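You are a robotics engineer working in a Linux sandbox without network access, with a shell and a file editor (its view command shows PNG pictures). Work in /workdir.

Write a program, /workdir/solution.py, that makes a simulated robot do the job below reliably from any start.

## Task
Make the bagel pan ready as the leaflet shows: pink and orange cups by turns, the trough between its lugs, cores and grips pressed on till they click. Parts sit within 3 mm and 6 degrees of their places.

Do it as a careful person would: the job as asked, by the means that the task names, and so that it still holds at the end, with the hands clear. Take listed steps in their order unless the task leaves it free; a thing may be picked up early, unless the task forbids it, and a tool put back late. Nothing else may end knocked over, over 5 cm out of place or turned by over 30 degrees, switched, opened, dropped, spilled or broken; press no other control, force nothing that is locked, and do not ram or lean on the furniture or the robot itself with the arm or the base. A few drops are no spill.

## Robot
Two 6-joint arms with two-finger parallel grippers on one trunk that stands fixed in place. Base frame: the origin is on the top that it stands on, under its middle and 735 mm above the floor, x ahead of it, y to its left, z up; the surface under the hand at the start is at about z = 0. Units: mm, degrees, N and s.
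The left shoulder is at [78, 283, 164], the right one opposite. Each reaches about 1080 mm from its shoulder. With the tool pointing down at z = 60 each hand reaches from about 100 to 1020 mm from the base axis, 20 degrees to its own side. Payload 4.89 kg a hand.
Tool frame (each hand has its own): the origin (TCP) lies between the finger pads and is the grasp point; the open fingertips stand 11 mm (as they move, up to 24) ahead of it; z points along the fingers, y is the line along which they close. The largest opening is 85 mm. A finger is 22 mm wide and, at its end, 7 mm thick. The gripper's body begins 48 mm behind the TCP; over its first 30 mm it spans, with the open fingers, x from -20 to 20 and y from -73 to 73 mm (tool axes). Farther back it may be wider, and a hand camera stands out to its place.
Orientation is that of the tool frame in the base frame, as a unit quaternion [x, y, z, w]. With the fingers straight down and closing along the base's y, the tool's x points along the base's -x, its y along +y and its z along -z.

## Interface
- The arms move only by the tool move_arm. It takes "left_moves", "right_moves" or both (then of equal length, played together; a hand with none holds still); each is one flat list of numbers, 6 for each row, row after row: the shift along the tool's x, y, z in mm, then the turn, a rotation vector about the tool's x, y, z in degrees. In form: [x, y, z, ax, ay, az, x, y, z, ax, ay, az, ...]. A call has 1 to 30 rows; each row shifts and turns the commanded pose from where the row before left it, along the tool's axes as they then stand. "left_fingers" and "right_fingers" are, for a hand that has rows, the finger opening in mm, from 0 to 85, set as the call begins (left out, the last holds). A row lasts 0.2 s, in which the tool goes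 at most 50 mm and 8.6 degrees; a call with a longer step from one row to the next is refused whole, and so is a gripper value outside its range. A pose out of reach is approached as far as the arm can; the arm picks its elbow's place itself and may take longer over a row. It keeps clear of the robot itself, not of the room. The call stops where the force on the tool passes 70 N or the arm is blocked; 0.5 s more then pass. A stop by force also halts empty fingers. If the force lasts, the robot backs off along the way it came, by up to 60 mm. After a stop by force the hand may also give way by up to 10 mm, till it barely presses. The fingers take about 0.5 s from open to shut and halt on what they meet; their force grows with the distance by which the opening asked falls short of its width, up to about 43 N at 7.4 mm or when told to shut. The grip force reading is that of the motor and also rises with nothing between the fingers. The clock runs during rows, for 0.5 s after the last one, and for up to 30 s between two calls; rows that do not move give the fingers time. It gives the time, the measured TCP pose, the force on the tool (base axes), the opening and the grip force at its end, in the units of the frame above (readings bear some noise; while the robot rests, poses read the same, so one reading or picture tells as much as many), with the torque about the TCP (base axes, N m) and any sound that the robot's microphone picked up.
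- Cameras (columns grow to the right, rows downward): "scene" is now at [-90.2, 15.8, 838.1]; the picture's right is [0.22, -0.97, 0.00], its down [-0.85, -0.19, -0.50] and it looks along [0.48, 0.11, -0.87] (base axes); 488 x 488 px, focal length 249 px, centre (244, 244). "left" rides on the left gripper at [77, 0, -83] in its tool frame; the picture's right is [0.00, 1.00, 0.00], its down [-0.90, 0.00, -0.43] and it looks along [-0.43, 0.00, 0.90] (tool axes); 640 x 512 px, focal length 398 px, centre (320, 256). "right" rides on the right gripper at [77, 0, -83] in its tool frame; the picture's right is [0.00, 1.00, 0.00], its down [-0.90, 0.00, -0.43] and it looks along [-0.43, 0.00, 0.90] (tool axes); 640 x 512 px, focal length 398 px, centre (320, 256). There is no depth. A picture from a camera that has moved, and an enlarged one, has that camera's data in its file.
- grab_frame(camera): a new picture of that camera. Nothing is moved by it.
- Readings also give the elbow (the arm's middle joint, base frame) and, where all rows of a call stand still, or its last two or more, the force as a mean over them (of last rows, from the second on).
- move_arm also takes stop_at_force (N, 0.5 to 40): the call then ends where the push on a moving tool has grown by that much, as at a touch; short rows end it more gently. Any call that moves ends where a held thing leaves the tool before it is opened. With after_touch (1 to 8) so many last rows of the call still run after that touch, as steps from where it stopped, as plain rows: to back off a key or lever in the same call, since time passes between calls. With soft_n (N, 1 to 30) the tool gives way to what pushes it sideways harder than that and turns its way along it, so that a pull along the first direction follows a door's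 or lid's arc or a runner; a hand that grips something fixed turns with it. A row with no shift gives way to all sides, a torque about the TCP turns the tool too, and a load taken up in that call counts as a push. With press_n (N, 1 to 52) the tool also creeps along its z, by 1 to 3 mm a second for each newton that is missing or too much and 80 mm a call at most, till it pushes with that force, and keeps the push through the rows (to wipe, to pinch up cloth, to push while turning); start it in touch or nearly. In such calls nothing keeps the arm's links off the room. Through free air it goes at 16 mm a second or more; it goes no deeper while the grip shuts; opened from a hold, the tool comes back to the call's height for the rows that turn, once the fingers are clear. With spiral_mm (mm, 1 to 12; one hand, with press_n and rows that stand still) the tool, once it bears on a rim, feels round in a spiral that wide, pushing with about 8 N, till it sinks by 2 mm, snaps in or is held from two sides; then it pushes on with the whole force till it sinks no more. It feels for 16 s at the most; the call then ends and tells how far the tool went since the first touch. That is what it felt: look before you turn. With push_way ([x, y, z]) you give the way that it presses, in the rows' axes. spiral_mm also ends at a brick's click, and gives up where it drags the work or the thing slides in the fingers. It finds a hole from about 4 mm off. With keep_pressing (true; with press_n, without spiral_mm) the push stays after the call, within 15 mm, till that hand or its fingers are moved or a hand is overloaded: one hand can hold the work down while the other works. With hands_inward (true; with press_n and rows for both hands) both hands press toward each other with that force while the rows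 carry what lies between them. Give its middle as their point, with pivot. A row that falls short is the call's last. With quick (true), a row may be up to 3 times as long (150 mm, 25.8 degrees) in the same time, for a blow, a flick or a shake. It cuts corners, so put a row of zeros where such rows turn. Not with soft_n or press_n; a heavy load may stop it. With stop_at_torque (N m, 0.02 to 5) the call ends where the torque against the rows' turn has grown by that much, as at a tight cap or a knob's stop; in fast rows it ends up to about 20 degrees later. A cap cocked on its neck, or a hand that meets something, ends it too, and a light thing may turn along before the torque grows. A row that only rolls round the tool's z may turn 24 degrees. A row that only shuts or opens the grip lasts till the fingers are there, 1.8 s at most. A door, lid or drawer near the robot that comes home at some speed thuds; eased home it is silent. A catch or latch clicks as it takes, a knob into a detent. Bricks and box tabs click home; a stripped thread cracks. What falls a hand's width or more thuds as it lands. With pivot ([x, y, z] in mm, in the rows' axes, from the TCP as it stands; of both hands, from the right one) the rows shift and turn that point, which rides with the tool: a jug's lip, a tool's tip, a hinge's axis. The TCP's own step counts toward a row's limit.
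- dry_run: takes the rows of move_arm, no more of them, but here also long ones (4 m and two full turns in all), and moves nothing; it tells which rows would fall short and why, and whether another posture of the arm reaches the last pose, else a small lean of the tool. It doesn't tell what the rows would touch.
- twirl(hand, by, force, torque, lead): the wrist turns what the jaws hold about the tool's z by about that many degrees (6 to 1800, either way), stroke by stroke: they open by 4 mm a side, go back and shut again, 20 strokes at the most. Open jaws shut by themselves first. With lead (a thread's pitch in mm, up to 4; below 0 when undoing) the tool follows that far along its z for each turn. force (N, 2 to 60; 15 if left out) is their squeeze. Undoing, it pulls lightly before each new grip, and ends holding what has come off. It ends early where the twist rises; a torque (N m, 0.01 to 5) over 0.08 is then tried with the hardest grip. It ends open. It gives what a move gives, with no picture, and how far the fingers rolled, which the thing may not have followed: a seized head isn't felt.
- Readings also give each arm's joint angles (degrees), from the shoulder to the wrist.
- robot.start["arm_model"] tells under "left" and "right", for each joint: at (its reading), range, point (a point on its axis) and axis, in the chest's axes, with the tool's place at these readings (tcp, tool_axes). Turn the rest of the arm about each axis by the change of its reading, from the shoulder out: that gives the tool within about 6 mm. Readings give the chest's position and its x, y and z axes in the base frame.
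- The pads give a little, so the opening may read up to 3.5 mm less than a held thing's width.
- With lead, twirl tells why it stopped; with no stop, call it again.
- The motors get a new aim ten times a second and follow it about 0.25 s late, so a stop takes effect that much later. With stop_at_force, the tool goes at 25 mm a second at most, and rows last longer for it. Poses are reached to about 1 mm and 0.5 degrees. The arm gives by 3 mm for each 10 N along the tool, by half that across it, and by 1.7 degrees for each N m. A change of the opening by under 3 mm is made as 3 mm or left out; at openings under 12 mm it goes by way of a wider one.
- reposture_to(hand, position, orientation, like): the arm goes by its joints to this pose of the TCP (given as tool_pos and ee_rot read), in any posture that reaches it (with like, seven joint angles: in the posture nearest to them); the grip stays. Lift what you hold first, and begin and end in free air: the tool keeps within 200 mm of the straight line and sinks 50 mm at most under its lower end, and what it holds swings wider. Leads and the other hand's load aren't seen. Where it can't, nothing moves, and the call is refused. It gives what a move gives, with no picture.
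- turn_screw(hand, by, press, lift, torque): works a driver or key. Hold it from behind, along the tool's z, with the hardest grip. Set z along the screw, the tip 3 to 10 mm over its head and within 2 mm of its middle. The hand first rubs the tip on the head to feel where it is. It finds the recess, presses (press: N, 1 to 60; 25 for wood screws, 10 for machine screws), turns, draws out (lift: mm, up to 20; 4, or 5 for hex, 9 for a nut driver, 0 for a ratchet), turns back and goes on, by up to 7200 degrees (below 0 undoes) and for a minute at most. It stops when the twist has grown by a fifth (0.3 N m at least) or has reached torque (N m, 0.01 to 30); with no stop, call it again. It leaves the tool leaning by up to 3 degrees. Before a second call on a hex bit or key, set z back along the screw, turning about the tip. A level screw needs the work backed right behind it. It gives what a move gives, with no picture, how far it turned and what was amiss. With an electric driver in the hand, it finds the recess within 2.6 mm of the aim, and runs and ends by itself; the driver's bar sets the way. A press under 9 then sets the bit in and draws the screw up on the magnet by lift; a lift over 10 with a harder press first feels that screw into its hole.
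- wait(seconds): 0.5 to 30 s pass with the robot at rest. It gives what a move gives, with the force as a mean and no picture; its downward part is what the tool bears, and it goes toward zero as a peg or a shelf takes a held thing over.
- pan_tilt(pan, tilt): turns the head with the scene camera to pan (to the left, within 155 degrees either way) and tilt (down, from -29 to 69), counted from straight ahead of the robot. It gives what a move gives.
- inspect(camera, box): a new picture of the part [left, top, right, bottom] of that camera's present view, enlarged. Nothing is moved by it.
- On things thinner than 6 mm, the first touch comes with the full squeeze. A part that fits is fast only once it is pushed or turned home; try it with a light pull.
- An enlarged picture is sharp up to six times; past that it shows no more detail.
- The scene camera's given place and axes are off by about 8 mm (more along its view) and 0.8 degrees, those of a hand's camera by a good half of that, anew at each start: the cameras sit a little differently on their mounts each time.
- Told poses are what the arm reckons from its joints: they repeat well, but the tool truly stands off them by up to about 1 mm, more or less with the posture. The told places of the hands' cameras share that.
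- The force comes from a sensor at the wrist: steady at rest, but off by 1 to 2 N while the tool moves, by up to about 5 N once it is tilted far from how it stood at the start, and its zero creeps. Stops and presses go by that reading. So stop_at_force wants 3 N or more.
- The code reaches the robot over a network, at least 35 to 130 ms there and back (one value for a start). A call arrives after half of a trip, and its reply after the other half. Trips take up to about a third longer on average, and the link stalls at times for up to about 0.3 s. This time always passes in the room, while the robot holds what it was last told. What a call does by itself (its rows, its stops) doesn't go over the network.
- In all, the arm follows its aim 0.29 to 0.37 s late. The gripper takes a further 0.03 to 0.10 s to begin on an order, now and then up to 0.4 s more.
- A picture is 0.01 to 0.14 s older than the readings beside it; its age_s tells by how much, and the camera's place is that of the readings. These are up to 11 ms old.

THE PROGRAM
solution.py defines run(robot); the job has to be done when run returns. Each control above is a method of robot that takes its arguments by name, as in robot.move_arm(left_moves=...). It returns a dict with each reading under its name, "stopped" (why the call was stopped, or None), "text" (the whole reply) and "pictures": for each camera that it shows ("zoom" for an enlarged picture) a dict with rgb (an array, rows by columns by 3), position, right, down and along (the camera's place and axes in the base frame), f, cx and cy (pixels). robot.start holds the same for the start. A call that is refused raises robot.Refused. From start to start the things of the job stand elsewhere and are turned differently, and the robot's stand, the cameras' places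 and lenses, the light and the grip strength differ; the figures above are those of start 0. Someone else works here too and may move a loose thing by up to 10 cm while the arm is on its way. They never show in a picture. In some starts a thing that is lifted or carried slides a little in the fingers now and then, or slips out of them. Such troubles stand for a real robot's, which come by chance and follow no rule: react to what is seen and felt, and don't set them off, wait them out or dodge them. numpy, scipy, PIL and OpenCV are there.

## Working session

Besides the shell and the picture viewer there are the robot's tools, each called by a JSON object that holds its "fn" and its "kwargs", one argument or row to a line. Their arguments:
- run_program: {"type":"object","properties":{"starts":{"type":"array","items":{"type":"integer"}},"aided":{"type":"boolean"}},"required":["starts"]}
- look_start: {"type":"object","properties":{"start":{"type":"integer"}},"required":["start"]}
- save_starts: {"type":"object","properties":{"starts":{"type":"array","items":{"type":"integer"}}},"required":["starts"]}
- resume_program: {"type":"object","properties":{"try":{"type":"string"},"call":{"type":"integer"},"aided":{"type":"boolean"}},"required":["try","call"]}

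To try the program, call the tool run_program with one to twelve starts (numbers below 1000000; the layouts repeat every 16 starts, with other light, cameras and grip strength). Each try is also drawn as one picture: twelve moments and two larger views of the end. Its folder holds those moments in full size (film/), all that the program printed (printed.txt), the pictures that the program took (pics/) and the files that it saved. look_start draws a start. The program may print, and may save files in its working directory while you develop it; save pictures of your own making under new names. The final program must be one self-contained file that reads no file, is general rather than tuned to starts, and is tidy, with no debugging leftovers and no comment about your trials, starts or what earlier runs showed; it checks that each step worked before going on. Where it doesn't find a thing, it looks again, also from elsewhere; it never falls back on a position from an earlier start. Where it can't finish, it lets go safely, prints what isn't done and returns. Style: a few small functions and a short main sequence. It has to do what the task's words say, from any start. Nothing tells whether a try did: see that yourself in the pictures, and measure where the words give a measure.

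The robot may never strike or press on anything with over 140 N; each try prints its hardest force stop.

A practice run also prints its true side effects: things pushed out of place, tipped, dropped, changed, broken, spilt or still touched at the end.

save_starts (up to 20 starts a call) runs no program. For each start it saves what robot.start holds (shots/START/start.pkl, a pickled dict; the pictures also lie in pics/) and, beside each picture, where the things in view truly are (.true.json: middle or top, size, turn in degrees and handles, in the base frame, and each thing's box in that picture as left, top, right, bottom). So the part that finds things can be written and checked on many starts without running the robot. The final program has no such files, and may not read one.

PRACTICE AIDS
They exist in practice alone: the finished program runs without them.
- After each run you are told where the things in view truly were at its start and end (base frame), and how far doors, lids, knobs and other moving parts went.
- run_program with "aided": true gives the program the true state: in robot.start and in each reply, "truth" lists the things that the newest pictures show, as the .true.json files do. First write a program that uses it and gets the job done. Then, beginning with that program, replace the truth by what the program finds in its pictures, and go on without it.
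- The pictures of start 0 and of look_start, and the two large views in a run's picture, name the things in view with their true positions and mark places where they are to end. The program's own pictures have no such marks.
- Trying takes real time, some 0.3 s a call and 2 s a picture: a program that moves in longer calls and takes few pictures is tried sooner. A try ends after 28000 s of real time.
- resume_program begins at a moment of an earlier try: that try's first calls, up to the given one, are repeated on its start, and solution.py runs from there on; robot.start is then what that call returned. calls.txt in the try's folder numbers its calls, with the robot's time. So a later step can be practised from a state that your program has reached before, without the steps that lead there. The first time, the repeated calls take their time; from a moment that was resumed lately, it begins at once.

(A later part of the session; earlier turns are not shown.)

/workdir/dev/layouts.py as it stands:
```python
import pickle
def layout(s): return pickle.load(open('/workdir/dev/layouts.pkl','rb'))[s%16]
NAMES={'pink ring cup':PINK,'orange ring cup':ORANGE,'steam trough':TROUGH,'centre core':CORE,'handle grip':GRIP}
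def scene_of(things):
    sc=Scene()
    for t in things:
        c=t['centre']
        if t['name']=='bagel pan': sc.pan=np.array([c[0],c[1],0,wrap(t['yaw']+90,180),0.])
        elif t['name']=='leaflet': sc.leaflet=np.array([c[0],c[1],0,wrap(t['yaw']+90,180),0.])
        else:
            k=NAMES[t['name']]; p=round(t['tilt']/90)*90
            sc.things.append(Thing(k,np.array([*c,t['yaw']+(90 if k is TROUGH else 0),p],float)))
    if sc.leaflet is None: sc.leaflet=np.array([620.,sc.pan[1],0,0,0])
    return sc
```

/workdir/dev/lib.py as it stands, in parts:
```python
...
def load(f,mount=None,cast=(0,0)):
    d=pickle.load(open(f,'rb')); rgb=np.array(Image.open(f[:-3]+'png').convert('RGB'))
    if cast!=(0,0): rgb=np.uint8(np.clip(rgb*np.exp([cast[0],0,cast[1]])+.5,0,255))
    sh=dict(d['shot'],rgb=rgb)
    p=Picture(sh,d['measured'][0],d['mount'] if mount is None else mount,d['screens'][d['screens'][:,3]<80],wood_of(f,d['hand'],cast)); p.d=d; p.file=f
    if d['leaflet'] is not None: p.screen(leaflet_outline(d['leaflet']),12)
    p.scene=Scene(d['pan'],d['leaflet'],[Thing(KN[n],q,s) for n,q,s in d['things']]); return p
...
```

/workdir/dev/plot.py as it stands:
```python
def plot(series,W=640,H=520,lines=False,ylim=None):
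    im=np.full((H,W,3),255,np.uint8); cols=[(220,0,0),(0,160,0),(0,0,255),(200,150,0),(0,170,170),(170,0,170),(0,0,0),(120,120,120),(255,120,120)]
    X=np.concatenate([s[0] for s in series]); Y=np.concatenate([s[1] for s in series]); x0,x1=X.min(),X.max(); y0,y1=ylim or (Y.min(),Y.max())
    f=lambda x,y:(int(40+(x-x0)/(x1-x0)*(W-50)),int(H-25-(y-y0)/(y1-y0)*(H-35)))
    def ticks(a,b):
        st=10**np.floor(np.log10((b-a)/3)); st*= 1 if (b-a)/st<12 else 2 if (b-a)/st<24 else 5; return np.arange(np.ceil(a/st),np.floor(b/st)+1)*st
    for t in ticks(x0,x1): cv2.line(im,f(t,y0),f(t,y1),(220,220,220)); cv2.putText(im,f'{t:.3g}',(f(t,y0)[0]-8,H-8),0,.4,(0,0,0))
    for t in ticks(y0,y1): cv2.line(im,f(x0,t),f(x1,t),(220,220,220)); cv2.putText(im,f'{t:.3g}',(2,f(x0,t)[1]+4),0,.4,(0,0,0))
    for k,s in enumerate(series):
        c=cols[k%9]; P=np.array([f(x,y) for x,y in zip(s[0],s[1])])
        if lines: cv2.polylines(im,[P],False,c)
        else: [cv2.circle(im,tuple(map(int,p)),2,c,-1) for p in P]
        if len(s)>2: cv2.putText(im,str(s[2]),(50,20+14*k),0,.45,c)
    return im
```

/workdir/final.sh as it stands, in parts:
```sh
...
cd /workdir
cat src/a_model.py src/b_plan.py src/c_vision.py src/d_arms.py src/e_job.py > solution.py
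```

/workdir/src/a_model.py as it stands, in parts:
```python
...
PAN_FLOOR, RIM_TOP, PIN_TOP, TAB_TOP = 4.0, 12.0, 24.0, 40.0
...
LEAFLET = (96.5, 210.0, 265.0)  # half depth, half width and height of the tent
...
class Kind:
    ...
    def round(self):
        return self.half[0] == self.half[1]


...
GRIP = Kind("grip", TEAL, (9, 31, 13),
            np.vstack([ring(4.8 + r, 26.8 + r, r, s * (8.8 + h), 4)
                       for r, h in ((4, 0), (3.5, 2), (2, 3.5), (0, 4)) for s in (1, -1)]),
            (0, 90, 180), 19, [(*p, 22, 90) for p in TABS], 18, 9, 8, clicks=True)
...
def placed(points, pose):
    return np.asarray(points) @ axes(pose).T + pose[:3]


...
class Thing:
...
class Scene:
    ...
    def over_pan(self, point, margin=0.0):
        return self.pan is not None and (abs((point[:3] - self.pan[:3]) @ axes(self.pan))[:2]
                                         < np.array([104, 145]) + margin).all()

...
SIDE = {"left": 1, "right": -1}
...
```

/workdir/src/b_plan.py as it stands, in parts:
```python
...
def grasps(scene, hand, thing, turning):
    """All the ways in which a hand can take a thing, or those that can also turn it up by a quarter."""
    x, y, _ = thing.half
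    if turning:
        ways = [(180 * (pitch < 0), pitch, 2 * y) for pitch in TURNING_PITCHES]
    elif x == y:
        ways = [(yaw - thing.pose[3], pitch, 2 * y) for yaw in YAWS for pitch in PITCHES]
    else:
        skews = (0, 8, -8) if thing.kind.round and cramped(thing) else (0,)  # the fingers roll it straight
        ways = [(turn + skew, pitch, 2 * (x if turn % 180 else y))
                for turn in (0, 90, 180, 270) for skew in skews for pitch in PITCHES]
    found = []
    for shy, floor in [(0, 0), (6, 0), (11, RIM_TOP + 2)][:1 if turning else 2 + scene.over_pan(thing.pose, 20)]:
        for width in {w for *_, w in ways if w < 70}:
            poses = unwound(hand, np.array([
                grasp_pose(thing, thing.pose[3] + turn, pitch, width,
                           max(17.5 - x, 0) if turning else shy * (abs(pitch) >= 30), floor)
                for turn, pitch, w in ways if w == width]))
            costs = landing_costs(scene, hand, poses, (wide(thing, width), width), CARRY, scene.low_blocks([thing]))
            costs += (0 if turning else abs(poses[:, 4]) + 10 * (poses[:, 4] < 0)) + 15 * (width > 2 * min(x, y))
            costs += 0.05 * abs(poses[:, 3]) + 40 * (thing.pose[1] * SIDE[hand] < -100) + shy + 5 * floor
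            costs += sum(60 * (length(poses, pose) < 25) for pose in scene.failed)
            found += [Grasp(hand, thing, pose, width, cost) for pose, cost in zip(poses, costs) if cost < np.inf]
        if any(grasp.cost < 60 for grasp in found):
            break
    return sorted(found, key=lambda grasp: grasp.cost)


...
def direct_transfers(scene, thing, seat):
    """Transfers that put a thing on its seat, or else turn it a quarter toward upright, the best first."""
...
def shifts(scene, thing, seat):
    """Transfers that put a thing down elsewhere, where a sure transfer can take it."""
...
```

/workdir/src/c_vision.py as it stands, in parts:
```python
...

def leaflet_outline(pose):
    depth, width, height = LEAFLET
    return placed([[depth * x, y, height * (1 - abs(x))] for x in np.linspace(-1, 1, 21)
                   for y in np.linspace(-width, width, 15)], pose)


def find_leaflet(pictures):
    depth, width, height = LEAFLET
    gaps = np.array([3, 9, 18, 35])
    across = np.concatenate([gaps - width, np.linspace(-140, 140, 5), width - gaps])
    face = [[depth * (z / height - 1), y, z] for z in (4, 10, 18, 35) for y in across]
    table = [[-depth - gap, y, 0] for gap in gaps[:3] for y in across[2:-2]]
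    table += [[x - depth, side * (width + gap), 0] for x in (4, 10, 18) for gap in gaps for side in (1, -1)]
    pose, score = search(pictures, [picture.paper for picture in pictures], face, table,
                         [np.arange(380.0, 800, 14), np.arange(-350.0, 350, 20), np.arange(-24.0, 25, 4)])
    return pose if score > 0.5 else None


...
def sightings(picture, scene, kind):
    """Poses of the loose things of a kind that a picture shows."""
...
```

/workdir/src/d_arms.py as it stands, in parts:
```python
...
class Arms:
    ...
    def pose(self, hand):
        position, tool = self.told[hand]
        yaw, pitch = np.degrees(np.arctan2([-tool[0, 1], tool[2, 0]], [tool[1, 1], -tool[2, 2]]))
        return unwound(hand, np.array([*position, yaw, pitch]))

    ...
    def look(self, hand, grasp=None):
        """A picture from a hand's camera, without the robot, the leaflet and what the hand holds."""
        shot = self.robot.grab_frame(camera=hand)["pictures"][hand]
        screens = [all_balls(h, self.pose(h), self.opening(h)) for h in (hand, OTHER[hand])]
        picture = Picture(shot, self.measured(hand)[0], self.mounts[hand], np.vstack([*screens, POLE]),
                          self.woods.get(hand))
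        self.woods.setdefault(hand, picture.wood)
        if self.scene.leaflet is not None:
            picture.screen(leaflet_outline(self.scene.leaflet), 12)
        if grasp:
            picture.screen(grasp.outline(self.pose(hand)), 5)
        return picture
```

```bash
cd /workdir; cat src/e_job.py; cat dev/proxy.py | head -120
```

```text
# ---------------------------------------------------------------- looking round

OVERVIEWS = ([340, 230, 400, 0, -10], [270, 210, 340, 0, 30], [360, 60, 420, 0, 10])  # of the left hand
LOOKOUTS = [(430, 400), (40, 230), (220, 250), (560, 250), (230, 520), (0, 110), (380, 130), (560, 520), (120, 60)]


def survey(arms):
    """Finds the leaflet and the pan roughly, from high above; returns each hand's pictures."""
    scene, overviews = arms.scene, {hand: [] for hand in SIDE}
    for views in (OVERVIEWS[:2], OVERVIEWS[2:]):
        for hand, side in SIDE.items():
            poses = np.array(views) * [1.0, side, 1, 1, 1]
            overviews[hand] += [arms.look(hand) for pose in poses if arms.travel(hand, [pose])]
        pictures = sum(overviews.values(), [])
        scene.leaflet = find_leaflet(pictures)
        if scene.leaflet is not None:
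            for picture in pictures:
                picture.screen(leaflet_outline(scene.leaflet), 15)
            scene.pan = find_pan(pictures)
            if scene.pan is not None:
                return overviews
    raise Trouble("the leaflet and the pan were not found")


def calibrate_hand(arms, hand, overviews):
    """Measures the true mount of a hand's camera on the pan; returns the pictures that it takes for this."""
    scene = arms.scene
    for distance, earlier in ((270, overviews), (330, []), (300, [])):
        pictures = []
        for yaw, pitches in ((0, (25, 10, 0)), (-80, (10, 0, 25)), (80, (10, 0, 25)), (0, (-10, 0))):
            yaws = yaw + np.array([0, 15, -15, 30, -30])
            if arms.travel(hand, viewpoints(scene, hand, scene.pan[:3] + 24 * UP, distance, yaws, pitches)):
                pictures.append(arms.look(hand))
        pan = find_pan(earlier + pictures) if len(earlier + pictures) > 3 else None
        if pan is not None:
            mount, pan, agreement = calibrate(earlier + pictures, arms.mounts[hand], pan)
            scene.move_pan(pan)
            if agreement > 0.65:
                arms.mounts[hand] = mount
                for picture in overviews:
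                    picture.remount(mount)
                return pictures
    raise Trouble(f"the {hand} camera could not be calibrated on the pan")


def start_up(arms):
    """Parks the hands, calibrates their cameras and notes where things are."""
    scene = arms.scene
    for hand in SIDE:
        arms.lift(hand, 390)
    for hand in SIDE:
        arms.go(hand, [raised(PARKED[hand], 90), PARKED[hand]])
    overviews = survey(arms)
    close_ups = [picture for hand in SIDE for picture in calibrate_hand(arms, hand, overviews[hand])]
    pictures = sum(overviews.values(), [])
    leaflet = find_leaflet(pictures)
    scene.leaflet = scene.leaflet if leaflet is None else leaflet
    for picture in pictures + close_ups:
        track_things(scene, picture)


def observe(arms, hand, grasp=None):
    """Brings the loose things up to date with a new picture, and returns those that it shows."""
    return track_things(arms.scene, arms.look(hand, grasp))


def look_at(arms, point, distance, yaw):
    """Observes a point on the table with the nearer hand, if that can get there, and returns the picture."""
    hand = "left" if point[1] > 0 else "right"
    if not arms.travel(hand, viewpoints(arms.scene, hand, np.array([*point[:2], 0.0]), distance, yaw + YAWS)):
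        return None
    picture = arms.look(hand)
    track_things(arms.scene, picture)
    return picture


def look_for(arms, kind, yaw=0.0):
    """Looks over the table, part by part, while things of a kind are lacking or only such as could not be picked."""
    scene = arms.scene
    first = 1 if sum(thing.pose[1] for thing in scene.loose(kind)) > 0 else -1
    for x, y in [(x, y * side) for side in (first, -first) for x, y in LOOKOUTS]:
        if scene.lacks(kind) or min(map(scene.failures, scene.loose(kind)), default=0) > 1:
            look_at(arms, (x, y), 340, yaw - 90 * np.sign(y) * (x < 150))


def look_for_lost(arms, kind, yaw):
    """Looks round the place where a thing went missing, then closer; returns the thing if it lies askew."""
    scene, thing = arms.scene, None
    for distance in (340, 250):
        if not (scene.lacks(kind) and kind in scene.last_seen):
            return None
        picture = look_at(arms, scene.last_seen[kind], distance, yaw)
        thing = picture and stray(picture, scene, kind)
        if thing:
            scene.last_seen[kind] = thing.pose
    return thing if scene.lacks(kind) else None


# ---------------------------------------------------------------- picking and placing

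MOST_STEPS, MOST_TROUBLES = 150, 11  # in all, and troubles in a row
# Where a thing is tried on its seat, across and along the pan; the pan is measured anew before each round.
NUDGES = ([(0, 0), (0, 1.3), (0, -1.3)], [(0, 0), (1.2, 0), (-1.2, 0), (0, 2.6), (0, -2.6)],
          [(1, 1.3), (-1, 1.3), (-1, -1.3), (1, -1.3)])


def approach(arms, moves):
    """Takes a hand above the thing of the first of these transfers that the arm can make, and returns that one."""
    for _, move in zip(range(16), (move for move in moves if not move.grasp.refused)):
        grasp = move.grasp
        opening = wide(grasp.thing, grasp.width)
        route = arms.find_route(grasp.hand, grasp.above, hand_balls(85, opening), [grasp.pose])
        grasp.refused = not route
        onward = route and next(routes(arms.scene, grasp.hand, grasp.above, move.hover, grasp.balls()), None)
        if onward and arms.can_follow(grasp.hand, [*route, *onward, move.release]):
            arms.go(grasp.hand, route, opening)
            return move
    return None


def set_out(arms, kind):
    """Chooses the next transfer of a thing of this kind, and takes a hand above that thing."""
    scene = arms.scene
    seat = max(scene.open_seats(kind), key=lambda s: scene.seat_pose(kind, s)[0])
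    things = sorted(scene.loose(kind), key=lambda t: (not scene.over_pan(t.pose), scene.failures(t), t.pose[4],
                                                      -np.hypot(t.pose[0] - 60, abs(t.pose[1]) - 420)))
    for plan in (sure_transfers, shifts, direct_transfers, making_room):
        for thing in things:
            if move := approach(arms, plan(scene, thing, seat)):
                return move
    for thing in things:
        scene.forget(thing)
    raise Trouble(f"no {kind.name} is where a hand can take it")


def aim(arms, grasp):
    """Looks at a thing from above it and returns the grasp that suits it as it lies now."""
    scene, thing, before = arms.scene, grasp.thing, grasp.thing.pose
    if thing not in observe(arms, grasp.hand):
        if thing in scene.things:
            scene.failed.append(grasp.pose)
        scene.forget(thing)
        raise Trouble(f"the {thing.kind.name} is not where it was")
    change = thing.pose - before
    change[3] = wrap(change[3], 360 if before[4] else 180) * (before[4] == 90 or not thing.kind.round)
    thing.pose = before + change
    pose = grasp.pose + change
    pose[:3] = thing.pose[:3] - tool_axes(pose) @ ((before[:3] - grasp.pose[:3]) @ tool_axes(grasp.pose))
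    if length(thing.pose, before) > 25 or np.isinf(landing_costs(
            scene, grasp.hand, pose[None], (wide(thing, grasp.width), grasp.width), CARRY, scene.low_blocks([thing]))):
        raise Trouble(f"the {thing.kind.name} has to be taken another way")
    return replace(grasp, pose=pose)


def pick(arms, grasp):
    """Takes a thing and lifts it; returns the grasp as the hand came to stand."""
    hand, kind = grasp.hand, grasp.thing.kind
    arms.go(hand, [grasp.above])
    arms.lower(hand, grasp.pose, 7, 5)
    if arms.pose(hand)[2] < grasp.pose[2] + 2:
        arms.set_fingers(hand, 0)
    if not (arms.holds(hand) and -5 - kind.gives < arms.opening(hand) - grasp.width < 3):
        arms.scene.failed.append(grasp.pose)
        let_go(arms, grasp, grasp.above[2])
        observe(arms, hand)
        raise Trouble(f"the fingers did not get hold of the {kind.name}")
    arms.scene.forget(grasp.thing)
    miss = (arms.measured(hand)[0] - grasp.pose[:3]) @ tool_axes(grasp.pose)
    grasp = replace(grasp, pose=grasp.pose + [*tool_axes(grasp.pose) @ (miss * [1, 0, 1]), 0, 0])
    if cramped(grasp.thing):
        arms.follow(hand, [grasp.pose + [*axes(grasp.pose * [1, 1, 1, 1, 0]) @ [25, 0, 5], 0, 0]], step=8.0)
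    arms.lift(hand, grasp.above[2])
    return grasp


def let_go(arms, grasp, height):
    arms.set_fingers(grasp.hand, loosened(grasp.width))
    arms.lift(grasp.hand, height)
    arms.set_fingers(grasp.hand, 85)


def carry(arms, move):
    """Takes a held thing above its target."""
    if not (move and arms.holds(move.grasp.hand) and arms.travel(move.grasp.hand, [move.hover], move.grasp)):
        raise Trouble("a part could not be carried to its place")


def line_up(arms, move):
    """Carries a thing over its seat and measures the pan there; returns the transfer that then fits."""
    scene, grasp, seat = arms.scene, move.grasp, move.seat
    hand, kind = grasp.hand, grasp.thing.kind
    for _ in range(4):
        carry(arms, move)
        seen = track_pan(scene, arms.look(hand, grasp))
        if not seen:
            view_pan(arms, hand, grasp)
        target = scene.seat_pose(kind, seat)
        target[3] = move.target[3] + wrap(target[3] - move.target[3], 180) * (not kind.round)
        release = release_poses(grasp, target, [target[3]])[0]
        if length(release, move.release) < (12 if seen else 3):
            move = replace(move, release=release, target=target)
            if not seen:
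                carry(arms, move)
            return move
        move = onto_seat(scene, grasp, seat)
    raise Trouble(f"the {kind.name} could not be lined up with its seat")


def view_pan(arms, hand, grasp=None):
    """Finds the pan afresh from high above it, and returns that picture."""
    scene = arms.scene
    for distance, yaw in ((290, 0), (380, 60), (380, -60)):
        if arms.travel(hand, viewpoints(scene, hand, scene.pan[:3], distance, yaw + YAWS), grasp):
            picture = arms.look(hand, grasp)
            if refind_pan(scene, picture):
                return picture
    raise Trouble("the pan was not found again")


def insert(arms, move, nudge):
    """Lowers a thing into its seat and presses it home if it has to click; tells whether it went in.

    A cup is only set on the tip of its pin: its hole lets it slide down once the fingers stop squeezing it."""
    hand, kind, clicks = move.grasp.hand, move.grasp.thing.kind, arms.clicks
    release = move.release + [*axes(move.target) @ [*nudge, 0], 0, 0]
    arms.lift(hand, release[2] + kind.entry + 5)
    met = arms.holds(hand) and (arms.lower(hand, raised(release, kind.entry + 5), 7, 5)
                                or arms.lower(hand, raised(release, -5), kind.push, 1.5))
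    if not (met and arms.holds(hand)) or arms.pose(hand)[2] > release[2] + kind.entry + 2.5:
        raise Trouble(f"the {kind.name} has slid in the fingers, or something is in its way")
    if arms.pose(hand)[2] > release[2] + kind.caught:
        return False
    for force in (22, 32) if kind.clicks else ():
        if arms.clicks == clicks:
            arms.lower(hand, raised(arms.pose(hand), -force / 2), force, 1.5)
    return arms.clicks > clicks or not kind.clicks


def put_on_seat(arms, move):
    """Fits a held thing, lets it go and checks that it has clicked or is seen on its seat."""
    scene, hand, kind = arms.scene, move.grasp.hand, move.grasp.thing.kind
    for nudges in NUDGES:
        move = line_up(arms, move)
        if any(insert(arms, move, nudge) for nudge in nudges):
            break
        arms.lift(hand, move.hover[2])
    else:
        raise Trouble(f"the {kind.name} does not go onto its seat")
    let_go(arms, move.grasp, move.hover[2])
    thing, picture = Thing(kind, move.target, move.seat), arms.look(hand)
    scene.things.append(thing)
    track_pan(scene, picture)
    if not (kind.clicks or is_seated(picture, thing)):
        scene.forget(thing)
        raise Trouble(f"the {kind.name} is not on its seat")
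    track_things(scene, picture)


def put_on_table(arms, move):
    carry(arms, move)
    hand = move.grasp.hand
    observe(arms, hand, move.grasp)
    if not transfer(arms.scene, move.grasp, move.target, [move.target[3]]):
        raise Trouble("a place on the table is no longer free")
    arms.lower(hand, raised(move.release, -6), 4)
    let_go(arms, move.grasp, move.hover[2])
    thing = Thing(move.grasp.thing.kind, move.target)
    arms.scene.things.append(thing)
    if thing not in observe(arms, hand):
        arms.scene.forget(thing)


def put_aside(arms, grasp):
    """Puts a thing that is still held back on the table as it lay; failing that, on whatever is under it."""
    scene, hand, thing = arms.scene, grasp.hand, grasp.thing
    arms.lift(hand, grasp.above[2])
    for spot in free_spots(scene, hand, thing):
        with suppress(Trouble):
            if arms.holds(hand):
                return put_on_table(arms, onto_table(scene, grasp, spot, thing.pose[4]))
    if arms.holds(hand):
        arms.lower(hand, raised(arms.pose(hand), grasp.pose[2] - arms.pose(hand)[2]), 4)
    scene.last_seen[thing.kind] = arms.pose(hand)
    let_go(arms, grasp, grasp.above[2])
    observe(arms, hand)


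def bring_one(arms, kind, yaw):
    """Brings a thing of this kind onto a seat, or a step nearer to that; tells whether it is on its seat."""
    scene, askew = arms.scene, look_for_lost(arms, kind, yaw)
    if askew and scene.failures(askew) < 4 and (move := approach(arms, clearings(scene, askew))):
        grasp = move.grasp
    else:
        look_for(arms, kind, yaw)
        move = set_out(arms, kind)
        grasp = aim(arms, move.grasp)
    grasp = pick(arms, grasp)
    move = replace(move, grasp=grasp, release=release_poses(grasp, move.target, [move.target[3]])[0])
    try:
        (put_on_seat if move.seat else put_on_table)(arms, move)
    except Trouble:
        put_aside(arms, grasp)
        raise
    return bool(move.seat)


def review(arms):
    """Looks at the pan as a whole and strikes off the things that no click holds if they are not on their seats."""
    scene = arms.scene
    picture = view_pan(arms, min(SIDE, key=lambda hand: length(arms.pose(hand), scene.pan)))
    fast = [t.seat[:2] for t in scene.things if t.seat and t.kind.clicks]
    for thing in [t for t in scene.things if t.seat and t.seat[:2] not in fast and not is_seated(picture, t)]:
        scene.forget(thing)
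    track_things(scene, picture)


def next_kind(scene):
    return next(filter(scene.open_seats, KINDS), None)


def fit_all(arms):
    """Fits the things in the leaflet's order, with a review after each step of it and after each trouble."""
    scene, troubles, doubt = arms.scene, 0, False
    for _ in range(MOST_STEPS):
        kind = next_kind(scene)
        try:
            if doubt:
                review(arms)
                doubt = False
            elif kind:
                if bring_one(arms, kind, 60.0 * troubles):
                    troubles, doubt = 0, not scene.open_seats(kind)
            else:
                return
        except Trouble:
            troubles, doubt = troubles + 1, not doubt
            if troubles > MOST_TROUBLES:
                raise
    raise Trouble("the job takes too many steps")


def run(robot):
    scene = Scene()
    arms = Arms(robot, scene)
    try:
        start_up(arms)
        for kind in KINDS:
            look_for(arms, kind)
        fit_all(arms)
    except Trouble as trouble:
        left = [f"{len(scene.open_seats(kind))} x {kind.name}" for kind in KINDS if scene.open_seats(kind)]
        print(f"Stopped: {trouble}. Not fitted: {', '.join(left) or 'nothing, but the last check is missing'}.")
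    for hand in SIDE:
        with suppress(Trouble):
            arms.travel(hand, [PARKED[hand]])

import pickle as _pk, time as _time
from PIL import Image as _Im
np.set_printoptions(suppress=True, precision=2, linewidth=200)
_LOG = open('log.txt', 'w')
def log(*a): print(*a, file=_LOG, flush=True)
class _Proxy:
    def __init__(s, robot): s._r = robot; s.start = robot.start; s.Refused = robot.Refused; s.n = 0; s.truth = robot.start.get('truth'); s.last = robot.start
    def __getattr__(s, name):
        f = getattr(s._r, name)
        def call(**kw):
            s.n += 1
            try: r = f(**kw)
            except Exception as e: log(s.n, name, 'EXC', e); raise
            if r.get('truth') is not None and r.get('pictures'): s.truth = r['truth']
            if name == 'dry_run':
                if 'every row' not in r['text']: log(s.n, 'dry', r['text'][:260].replace('\n', ' | '))
            elif name == 'move_arm':
                s.last = r
                h = 'left' if 'left_moves' in kw else 'right'
                ex = [l[:150] for l in r['text'].split('\n') if l and not l.startswith(('left_', 'right_', 'chest', 'head', 'time_s', 'left joints', 'right joints', 'truth'))]
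                log(s.n, f"t{r['time_s']} {h} n{len(kw[h + '_moves']) // 6}", {k: v for k, v in kw.items() if 'moves' not in k}, r[h + '_tool_pos'], 'F', r[h + '_contact_force'], 'w', r[h + '_gripper_width'], r[h + '_gripper_force'], *ex)
            return r
        return call
_look = Arms.look
def _look2(self, hand, grasp=None):
    p = _look(self, hand, grasp); r = self.robot
    _Im.fromarray(p.shot['rgb']).save(f'p{r.n:03d}.png')
    _pk.dump(dict(shot={k: v for k, v in p.shot.items() if k != 'rgb'}, hand=hand, measured=self.measured(hand), mount=self.mounts[hand], screens=p.screens, truth=r.truth,
                  poses={h: self.pose(h) for h in SIDE}, opening=self.opening(hand), pan=self.scene.pan, leaflet=self.scene.leaflet,
                  things=[(t.kind.name, t.pose, t.seat) for t in self.scene.things]), open(f'p{r.n:03d}.pkl', 'wb'))
    t = min(r.truth, key=lambda t: np.linalg.norm(np.array(t['centre']) - self.measured(hand)[0])) if r.truth else None
    log(r.n, 'look', hand, self.pose(hand), *([t['name'], t['centre'], 'yaw', t['yaw'], 'tilt', t.get('tilt'), 'rel', (np.array(t['centre']) - self.measured(hand)[0]) @ self.measured(hand)[1]] if t else []))
    return p
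Arms.look = _look2
_approach = approach
def approach(arms, moves):
    move = _approach(arms, moves)
    if move: log('MOVE', move.grasp.thing.kind.name, move.grasp.hand, move.grasp.thing.pose, move.grasp.pose, '->', move.target, move.release, move.seat, round(move.cost))
    return move
_insert = insert
def insert(arms, move, nudge):
    r = _insert(arms, move, nudge); log('insert', move.grasp.thing.kind.name, nudge, arms.pose(move.grasp.hand) - move.release, r); return r
def _tinit(self, *a): Exception.__init__(self, *a); log('TROUBLE', *a)
Trouble.__init__ = _tinit
_refind = refind_pan
def refind_pan(scene, picture):
    r = _refind(scene, picture); log('refind', scene.pan, r); return r
_seated = is_seated
def is_seated(picture, thing):
    pose, quality = refine(picture, thing.kind, thing.pose, 0)
    log('seated', thing.kind.name, pose - thing.pose, round(quality, 2), round(share(picture, thing.kind, thing.pose, [SCREENED]), 2))
    return _seated(picture, thing)
_fit_all = fit_all
def fit_all(arms):
    log('THINGS', [(t.kind.name, t.pose) for t in arms.scene.things]); _fit_all(arms)
_run = run
def run(robot):
    t = _time.time(); _run(_Proxy(robot)); log('real', round(_time.time() - t), 'cpu', round(_time.process_time()))
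```

```bash
cd /workdir; cat dev/t12.py dev/lib.py dev/t17.py; grep -n -E "TROUBLE|MOVE|look" runs/034_start114/log.txt | sed -n '/^[0-9]*:.*MOVE grip/,$p' | cut -c1-200 | head -40
```

```text
exec(open('/workdir/dev/lib.py').read())
ims=[]
for f in sys.argv[1:]:
    p=load(f); sc=p.scene; kind=next(filter(sc.open_seats,KINDS)); seen=track_things(sc,p); im=p.shot['rgb'].copy()
    seat=max(sc.open_seats(kind), key=lambda s: sc.seat_pose(kind, s)[0])
    for th in sc.loose(kind):
        print(f,' thing',th.pose,th in seen); draw(im,p,placed(kind.outline,th.pose))
        for h in SIDE:
            gs=grasps(sc,h,th,False); print('   ',h,len(gs),[(g.pose.round().tolist(),g.width,round(g.cost)) for g in gs[:3]])
        print('   direct',len(direct_transfers(sc,th,seat)),'shift',next(shifts(sc,th,seat),None) is not None)
    ims.append(im)
sheet(ims,2)
import pickle, glob, sys, time
from PIL import Image
for f in ('src/a_model.py','src/b_plan.py','src/c_vision.py','dev/layouts.py','dev/plot.py'): exec(compile(open('/workdir/'+f).read(),f,'exec'))
np.set_printoptions(suppress=True, precision=2, linewidth=200)
KN={k.name:k for k in KINDS}
import os
_W={}
def pics_of(run): return sorted(glob.glob(run+'/p[0-9]*.pkl'),key=lambda f:int(f.split('/p')[-1][:-4]))
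def wood_of(f,hand,cast):
    key=(os.path.dirname(f),hand,cast)
    if key not in _W:
        first=next(g for g in pics_of(key[0]) if pickle.load(open(g,'rb'))['hand']==hand); _W[key]=None; _W[key]=load(first,cast=cast).wood
    return _W[key]
def load(f,mount=None,cast=(0,0)):
    d=pickle.load(open(f,'rb')); rgb=np.array(Image.open(f[:-3]+'png').convert('RGB'))
    if cast!=(0,0): rgb=np.uint8(np.clip(rgb*np.exp([cast[0],0,cast[1]])+.5,0,255))
    sh=dict(d['shot'],rgb=rgb)
    p=Picture(sh,d['measured'][0],d['mount'] if mount is None else mount,d['screens'][d['screens'][:,3]<80],wood_of(f,d['hand'],cast)); p.d=d; p.file=f
    if d['leaflet'] is not None: p.screen(leaflet_outline(d['leaflet']),12)
    p.scene=Scene(d['pan'],d['leaflet'],[Thing(KN[n],q,s) for n,q,s in d['things']]); return p
def show(p,a=.35):
    col=np.array([[150,110,60],[255,255,200],[110,110,130],[255,100,220],[255,60,0],[0,200,200],[0,0,0]],np.uint8)
    return (p.shot['rgb']*(1-a)+col[p.hues]*a).astype(np.uint8)
def draw(im,p,P,c=(0,255,0)): cv2.polylines(im,[cv2.convexHull(np.round(16*p.project(P)).astype(np.int32))],True,c,1,cv2.LINE_AA,4)
def sheet(ims,n,out='/workdir/pics/a.png'):
    ims=list(ims)
    while len(ims)%n: ims.append(ims[0]*0)
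    Image.fromarray(np.vstack([np.hstack(ims[i:i+n]) for i in range(0,len(ims),n)])).save(out)
def near_truth(p):
    return min(p.d['truth'],key=lambda t:np.linalg.norm(np.array(t['centre'])-p.d['measured'][0]))
exec(open('dev/lib.py').read())
ims=[]
for f in sys.argv[1:]:
    p=load(f); ims+=[p.shot['rgb'],show(p,.6)]
sheet([cv2.resize(i,None,fx=.75,fy=.75,interpolation=cv2.INTER_AREA) for i in ims],4)
316:MOVE grip right [ 536.78 -299.21   13.    -92.      0.  ] [ 536.78 -299.21   34.17   -2.      0.  ] -> [379.42  59.5   35.   191.74   0.  ] [379.42  59.5   56.17 -78.26   0.  ] (0, 146.5, 22, 90) 
317:329 look right [ 536.46 -299.45   88.36   -1.98    0.07] handle grip [536.0, -299.0, 13.0] yaw -91.0 tilt 0 rel [-0.57  1.01 75.8 ]
324:336 look right [ 536.22 -298.74   88.36   -1.44   -0.04] handle grip [569.0, -227.0, 13.0] yaw -82.0 tilt 0 rel [-31.18  72.33  75.64]
325:TROUBLE the fingers did not get hold of the grip
327:339 look right [305.48  29.73 179.73   0.01  25.02] centre core [334.0, -11.0, 26.0] yaw -112.0 tilt 0 rel [-91.17 -40.23 126.77]
331:342 look right [ 498.6  -233.24  229.57  120.02   24.99] handle grip [569.0, -227.0, 13.0] yaw -82.0 tilt 0 rel [-64.16 -64.96 208.81]
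333:345 look right [ 480.32 -266.57  140.35  149.91   25.01] handle grip [440.0, -208.0, 9.0] yaw 161.0 tilt 90 rel [-114.26  -30.79   91.78]
335:348 look right [ 467.89 -334.44  229.57   60.07   24.97] handle grip [440.0, -208.0, 9.0] yaw 161.0 tilt 90 rel [-179.75   87.47  159.71]
337:351 look right [ -25.59 -192.32  229.54  149.97   25.09] centre core [162.0, -47.0, 26.0] yaw -144.0 tilt 0 rel [  -5.98 -220.7   221.74]
339:354 look right [ 257.92 -184.41  229.51   59.96   24.99] centre core [248.0, -29.0, 26.0] yaw -95.0 tilt 0 rel [-203.3    85.31  130.48]
341:357 look right [ 506.37 -196.22  229.21  134.97   25.08] handle grip [569.0, -227.0, 13.0] yaw -82.0 tilt 0 rel [-31.76 -22.44 223.32]
343:360 look right [ 267.95 -454.17  229.45   59.99   25.03] handle grip [440.0, -208.0, 9.0] yaw 161.0 tilt 90 rel [-363.74  -26.67   72.81]
346:TROUBLE the arm fell short
349:368 look left [305.56  29.69 179.82   0.01  25.05] centre core [334.0, -11.0, 26.0] yaw -112.0 tilt 0 rel [-91.1  -41.28 126.61]
354:373 look right [ 498.48 -233.18  229.48  120.04   25.06] handle grip [569.0, -227.0, 13.0] yaw -82.0 tilt 0 rel [-64.62 -64.18 208.73]
356:376 look right [ 480.14 -266.54  140.2   150.06   25.02] handle grip [440.0, -208.0, 9.0] yaw 161.0 tilt 90 rel [-113.42  -30.99   91.72]
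358:379 look right [ 392.08 -334.47  229.45  120.04   25.03] handle grip [440.0, -208.0, 9.0] yaw 161.0 tilt 90 rel [-170.61 -105.39  163.2 ]
360:382 look right [ -25.47 -267.8   229.78  209.95   25.01] centre core [162.0, -47.0, 26.0] yaw -144.0 tilt 0 rel [160.11 -97.7  300.64]
362:385 look right [ 182.2  -184.26  229.69  120.04   25.03] centre core [162.0, -47.0, 26.0] yaw -144.0 tilt 0 rel [-202.92  -51.38  130.25]
364:388 look right [ 506.49 -196.46  229.54  134.98   24.94] handle grip [569.0, -227.0, 13.0] yaw -82.0 tilt 0 rel [-31.1  -22.98 224.19]
366:391 look right [ 229.94 -444.16  229.45   90.04   24.98] handle grip [440.0, -208.0, 9.0] yaw 161.0 tilt 90 rel [-306.03 -211.22  100.24]
368:394 look right [ -65.47 -147.83  229.33  210.     25.02] centre core [162.0, -47.0, 26.0] yaw -144.0 tilt 0 rel [137.95  25.86 288.61]
370:397 look right [342.29 -64.32 229.45 120.    25.01] centre core [334.0, -11.0, 26.0] yaw -112.0 tilt 0 rel [-131.52  -19.78  162.86]
372:400 look right [ 522.05 -454.41  229.87  120.     25.05] handle grip [569.0, -227.0, 13.0] yaw -82.0 tilt 0 rel [-249.45 -154.14  123.71]
374:403 look right [ 119.91 -135.48  229.45  -90.01   24.9 ] centre core [162.0, -47.0, 26.0] yaw -144.0 tilt 0 rel [ -4.81  42.85 221.37]
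377:408 look left [364.35 437.59 229.45 149.99  24.96] centre core [309.0, 107.0, 26.0] yaw -87.0 tilt 0 rel [ 21.26 313.61 233.37]
382:414 look left [115.69 229.91 229.6   -0.03  24.99] centre core [137.0, 70.0, 26.0] yaw 114.0 tilt 0 rel [-105.69 -159.18  176.02]
384:417 look left [213.13 261.7  241.26 120.09   9.96] centre core [223.0, 89.0, 26.0] yaw -102.0 tilt 0 rel [114.66  78.75 238.22]
386:420 look left [522.11 315.59 229.24 120.09  24.96] centre core [309.0, 107.0, 26.0] yaw -87.0 tilt 0 rel [-19.27 289.32 214.23]
388:423 look left [244.26 495.34 239.88 120.     0.11] centre core [309.0, 107.0, 26.0] yaw -87.0 tilt 0 rel [367.16 138.42 215.7 ]
390:426 look left [ 73.05  90.59 229.66 -15.    25.02] centre core [137.0, 70.0, 26.0] yaw 114.0 tilt 0 rel [-147.44   -4.41  156.23]
392:429 look left [342.14 195.56 229.36 120.08  25.  ] centre core [309.0, 107.0, 26.0] yaw -87.0 tilt 0 rel [-31.63  72.66 209.46]
395:433 look left [ 522.11  454.47  229.3  -119.97   24.97] centre core [309.0, 107.0, 26.0] yaw -87.0 tilt 0 rel [-454.93  -11.77   12.47]
397:436 look left [185.77  97.62 229.87  30.07  25.06] centre core [223.0, 89.0, 26.0] yaw -102.0 tilt 0 rel [-112.22  -24.56  173.55]
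400:MOVE grip right [ 440.55 -207.86    9.    -19.17   90.  ] [ 440.55 -207.86   21.36  -19.17    0.  ] -> [ 345. -200.    9.    0.   90.] [ 345.   -200.     21.36    0.      0.  ] None 19
401:442 look right [ 440.38 -207.63   75.4   -19.12    0.07] handle grip [440.0, -208.0, 9.0] yaw 161.0 tilt 90 rel [-0.58 -0.94 66.5 ]
408:450 look right [ 345.33 -200.03   75.89    0.     -0.07] handle grip [345.0, -200.0, 62.0] yaw -111.0 tilt 90 rel [ 0.25  0.05 13.4 ]
413:455 look right [ 345.85 -199.69   75.92    0.     -0.23] handle grip [346.0, -200.0, 9.0] yaw -180.0 tilt 90 rel [-0.23  0.34 67.4 ]
415:458 look right [ 402.45 -142.48  229.51  120.04   25.03] handle grip [346.0, -200.0, 9.0] yaw -180.0 tilt 90 rel [-74.14  77.27 208.88]
417:461 look right [ 407.86 -151.9   140.11  120.04   25.03] handle grip [346.0, -200.0, 9.0] yaw -180.0 tilt 90 rel [-45.98  77.29 123.01]
```

```bash
cd /workdir; python3 dev/t17.py runs/034_start114/p336.pkl runs/034_start114/p342.pkl runs/034_start114/p345.pkl runs/034_start114/p357.pkl; sed -n 343,348p runs/034_start114/log.txt | cut -c1-330
```

```text
360 look right [ 267.95 -454.17  229.45   59.99   25.03] handle grip [440.0, -208.0, 9.0] yaw 161.0 tilt 90 rel [-363.74  -26.67   72.81]
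362 t518.8 right n18 {'right_fingers': 85.0} [154.6, -341.1, 229.7] F [-0.5, 0.6, -1.8] w 84.8 0.1 right hand out of reach, approached as far as the arm can: row 6 (row 6: the arm would meet the robot's body; short by 11.0 mm and 3.0 degrees)
363 t520.8 right n6 {} [212.7, -398.5, 229.0] F [-0.5, 0.9, -1.1] w 84.8 0.0
TROUBLE the arm fell short
365 t524.3 right n13 {'right_fingers': 85.0} [370.1, -369.2, 299.6] F [-0.4, 0.9, -0.8] w 84.8 0.0
367 t527.4 left n11 {'left_fingers': 85.0} [305.4, 29.3, 179.6] F [-0.7, 0.2, 1.8] w 85.1 0.2
```

View /workdir/pics/a.png

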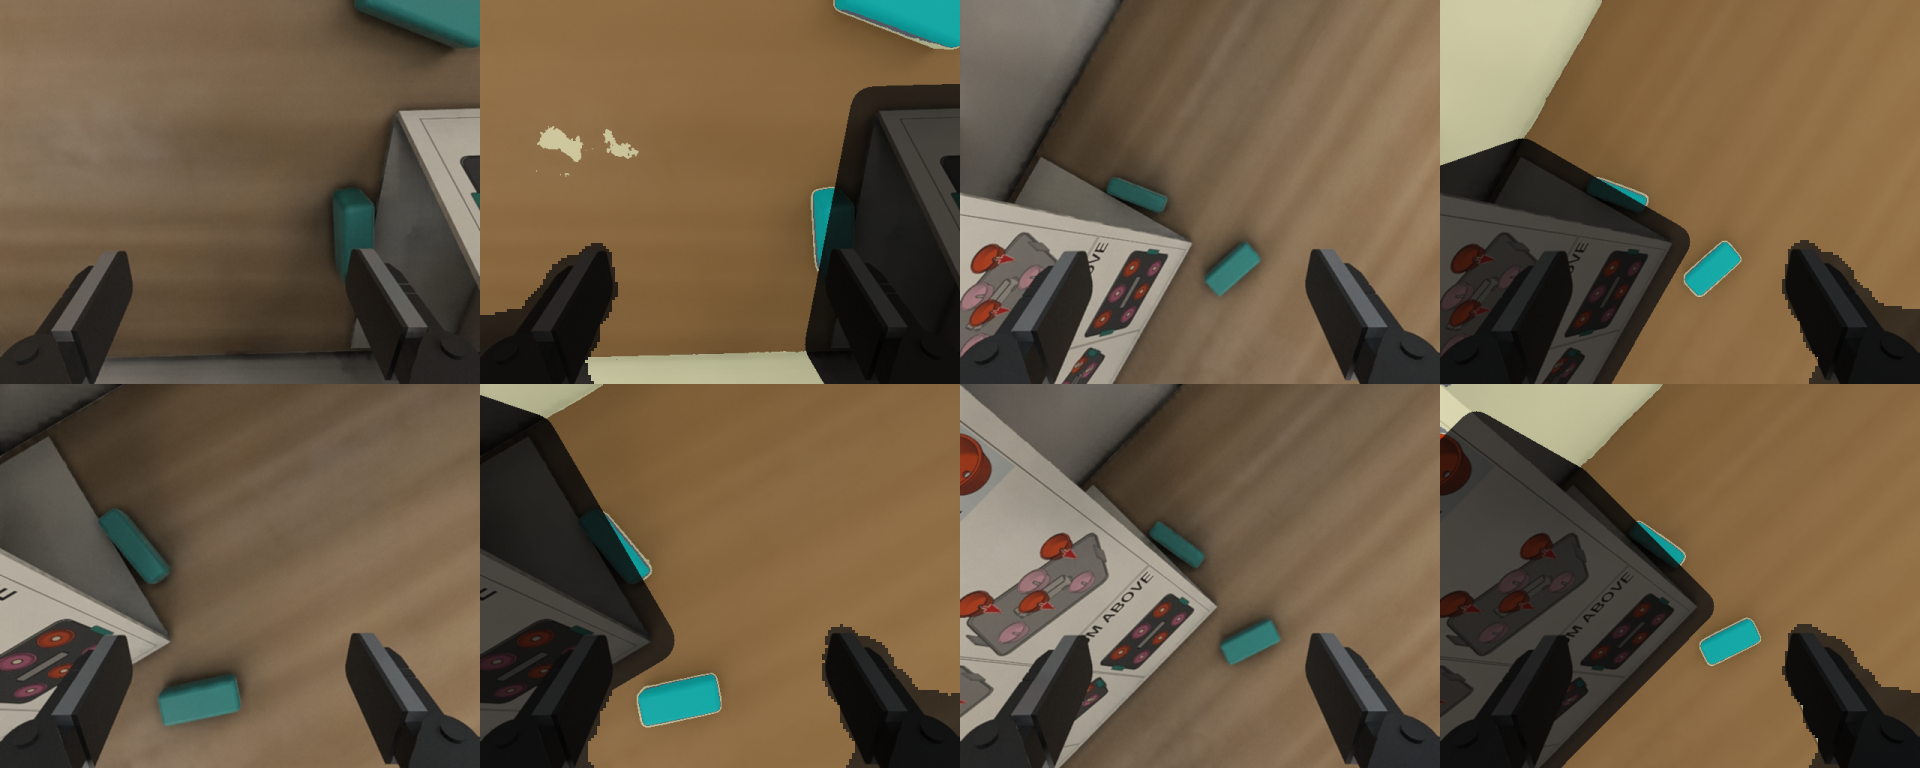

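```bash
cd /workdir; cat > dev/t30.py <<'EOF'
exec(open('/workdir/dev/lib.py').read())
p=load('runs/034_start114/p345.pkl'); sc=p.scene
print(sc.leaflet,[t for t in p.d['truth'] if 'leaf' in t['name']])
th=Thing(GRIP,np.array([569,-227,13,8,0.])); sc.things.append(th)
for dy in (0,-3,-6):
    th.pose[1]=-227+dy
    for h in SIDE:
        gs=grasps(sc,h,th,False); print(dy,h,len(gs),[(g.pose.round().tolist(),g.width,round(g.cost)) for g in gs[:3]])
    print(len(direct_transfers(sc,th,GRIP.seats[0])), next(shifts(sc,th,GRIP.seats[0]),None) is not None)
EOF
python3 dev/t30.py; cat dev/t25.py; python3 - <<'EOF'
from PIL import Image
im=Image.open('/workdir/runs/034_start114/p357.png'); a=Image.open('/workdir/start0/pics/000_right.png')
import glob
fs=sorted(glob.glob('/workdir/runs/034_start114/p0*.png'))[:4]
W=Image.new('RGB',(1280,1024))
for i,f in enumerate(fs): W.paste(Image.open(f),((i%2)*640,(i//2)*512))
W.save('/workdir/pics/a.png')
EOF
```

```text
[590.    -1.25   0.    -0.5    0.  ] [{'name': 'leaflet', 'centre': [588.0, 0.0, 133.0], 'size': [420.0, 193.0, 265.0], 'yaw': -90.0, 'tilt': 0, 'foot_top_z': [0.0, 265.0]}]
0 left 0 []
0 right 0 []
0 False
-3 left 0 []
-3 right 0 []
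0 False
-6 left 0 []
-6 right 0 []
0 False
exec(open('dev/lib.py').read())
import re
# replays all pictures: compares sightings with the truth
runs=sorted(sum([glob.glob(f'runs/{r}') for r in sys.argv[1:]],[]))
NAME={'trough':'steam trough','pink cup':'pink ring cup','orange cup':'orange ring cup','core':'centre core','grip':'handle grip'}
for d in runs:
    n=bad=0; t0=time.time(); msg=[]
    for f in pics_of(d)[12:]:
        p=load(f)
        if p.scene.pan is None: continue
        if p.d['opening']<70 and p.d['poses'][p.d['hand']][2]>150: continue
        for kind in filter(p.scene.open_seats,KINDS):
            for q in sightings(p,p.scene,kind):
                n+=1; tr=[t for t in p.d['truth'] if t['name']==NAME[kind.name]]
                e=min([np.linalg.norm(q[:3]-t['centre']) for t in tr] or [999])
                if 5<e<40: bad+=1; msg.append(f'{f[-8:-4]} {kind.name} {e:.0f}')
    print(d[5:],n,bad,msg[:8],round(time.time()-t0),flush=True)
```

View /workdir/pics/a.png

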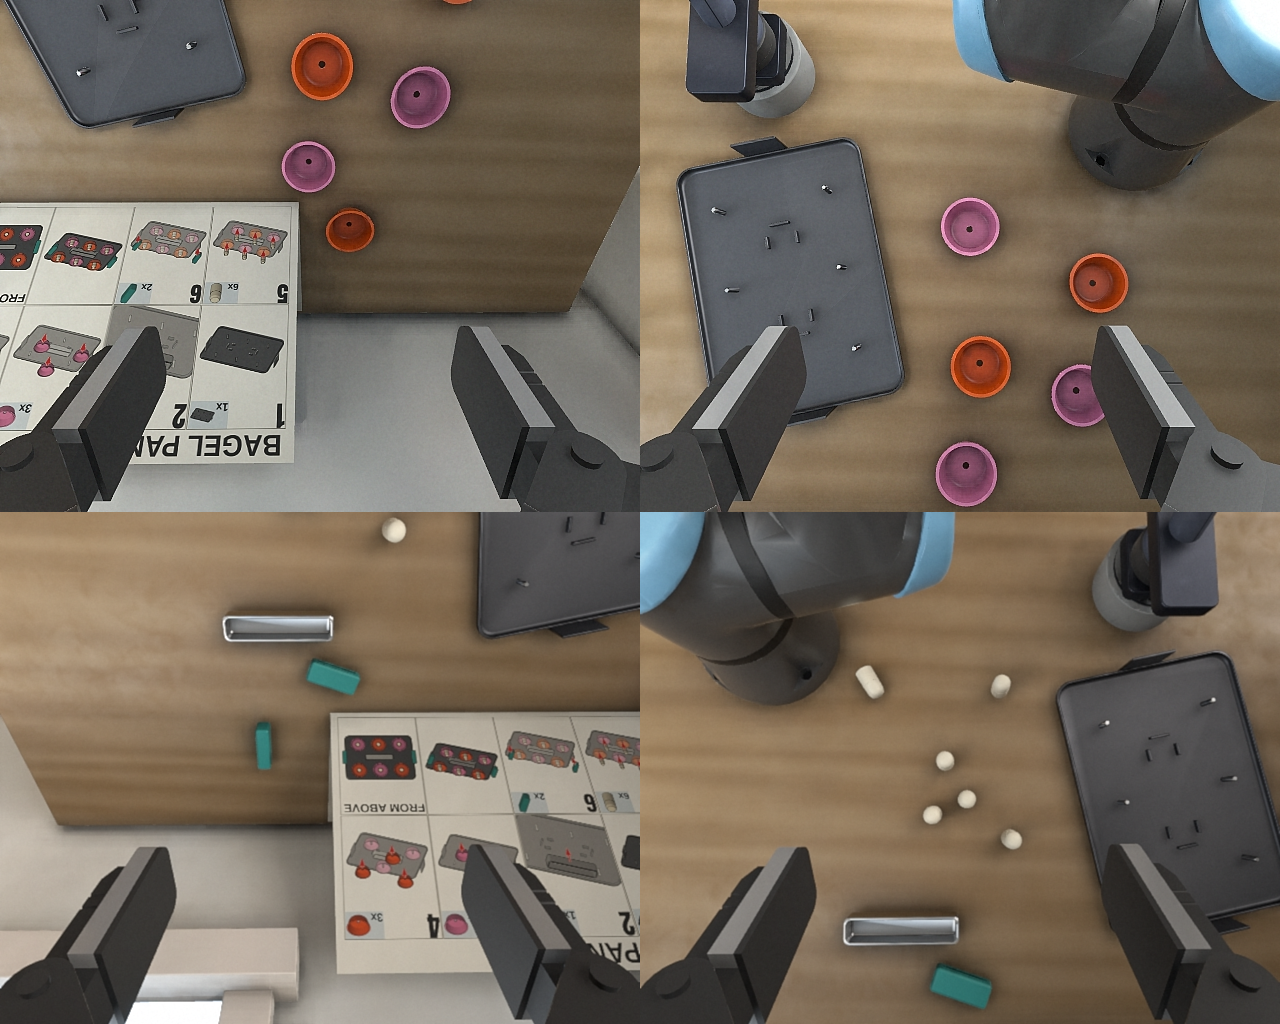

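```bash
cd /workdir; cp -r src src_bak_034; python3 - <<'EOF'
import re
p='src/c_vision.py'; s=open(p).read()
old=s[s.index('def leaflet_outline(pose):'):s.index('def find_leaflet')]
new='''def leaflet_face(pose):
    """Points on the printed face of the leaflet."""
    depth, width, height = LEAFLET
    return placed([[depth * (z / height - 1), y, z] for z in np.linspace(0, height, 11)
                   for y in np.linspace(-width, width, 15)], pose)


'''
s=s.replace(old,new); open(p,'w').write(s)
for p in ('src/d_arms.py','src/e_job.py','dev/lib.py'):
    s=open(p).read(); s=s.replace("leaflet_outline(self.scene.leaflet), 12","leaflet_face(self.scene.leaflet), 6").replace("leaflet_outline(d['leaflet']),12","leaflet_face(d['leaflet']),6").replace('leaflet_outline','leaflet_face'); open(p,'w').write(s)
p='src/b_plan.py'; s=open(p).read()
old="    for shy, floor in [(0, 0), (6, 0), (11, RIM_TOP + 2)][:1 if turning else 2 + scene.over_pan(thing.pose, 20)]:\n"
new="    for shy, floor in [(0, 0), (6, 0), (11, (RIM_TOP + 2) * scene.over_pan(thing.pose, 20))][:1 if turning else 3]:\n"
assert old in s; s=s.replace(old,new); open(p,'w').write(s)
EOF
grep -n leaflet_outline -r src dev | head; python3 dev/t30.py; cat > dev/t31.py <<'EOF'
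exec(open('/workdir/dev/lib.py').read())
for n in (336,342,345,357,373,376,388,400):
    p=load(f'runs/034_start114/p{n}.pkl'); print(n,[q.round(1).tolist() for q in sightings(p,p.scene,GRIP)])
EOF
python3 dev/t31.py;  python3 dev/t17.py runs/034_start114/p336.pkl runs/034_start114/p342.pkl runs/034_start114/p345.pkl runs/034_start114/p357.pkl
```

```text
dev/v4.py:14:    for p in ps: p.screen(leaflet_outline(lf),8)
dev/v5.py:9:            for p in v: p.screen(leaflet_outline(scene_of(layout(int(r.split('start')[1]))).leaflet),10)
dev/v5.py:17:        p.screen(leaflet_outline(T.leaflet),12); sc=Scene(pan,T.leaflet); seen=set()
dev/t21.py:6:        im=p.shot['rgb'].copy(); draw(im,p,leaflet_outline(e)[:165]); paper=np.isin(p.hues,[CREAM,GREY])&(p.brightness>0.15)
dev/t8.py:15:    for p in ps: p.screen(leaflet_outline(ref['leaflet']),15)
dev/v10.py:5:for p in ps: p.screen(leaflet_outline(lf),15)
dev/v11.py:20:        for p in ps: p.screen(leaflet_outline(l),15)
[590.    -1.25   0.    -0.5    0.  ] [{'name': 'leaflet', 'centre': [588.0, 0.0, 133.0], 'size': [420.0, 193.0, 265.0], 'yaw': -90.0, 'tilt': 0, 'foot_top_z': [0.0, 265.0]}]
0 left 0 []
0 right 0 []
0 False
-3 left 0 []
-3 right 0 []
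0 False
-6 left 0 []
-6 right 0 []
0 False
336 []
342 [[569.4, -227.3, 13.0, -81.9, 0.0], [440.0, -207.7, 9.0, -19.0, 90.0]]
345 [[569.1, -227.6, 13.0, -81.7, 0.0], [440.4, -207.8, 9.0, -19.1, 90.0]]
357 [[569.1, -227.8, 13.0, -81.7, 0.0], [439.7, -207.9, 9.0, -19.2, 90.0]]
373 [[569.5, -227.4, 13.0, -81.6, 0.0], [440.0, -207.7, 9.0, -19.7, 90.0]]
376 [[569.2, -227.6, 13.0, -81.6, 0.0], [440.5, -207.9, 9.0, -19.2, 90.0]]
388 [[569.2, -227.8, 13.0, -81.5, 0.0], [440.0, -207.9, 9.0, -19.1, 90.0]]
400 []
```

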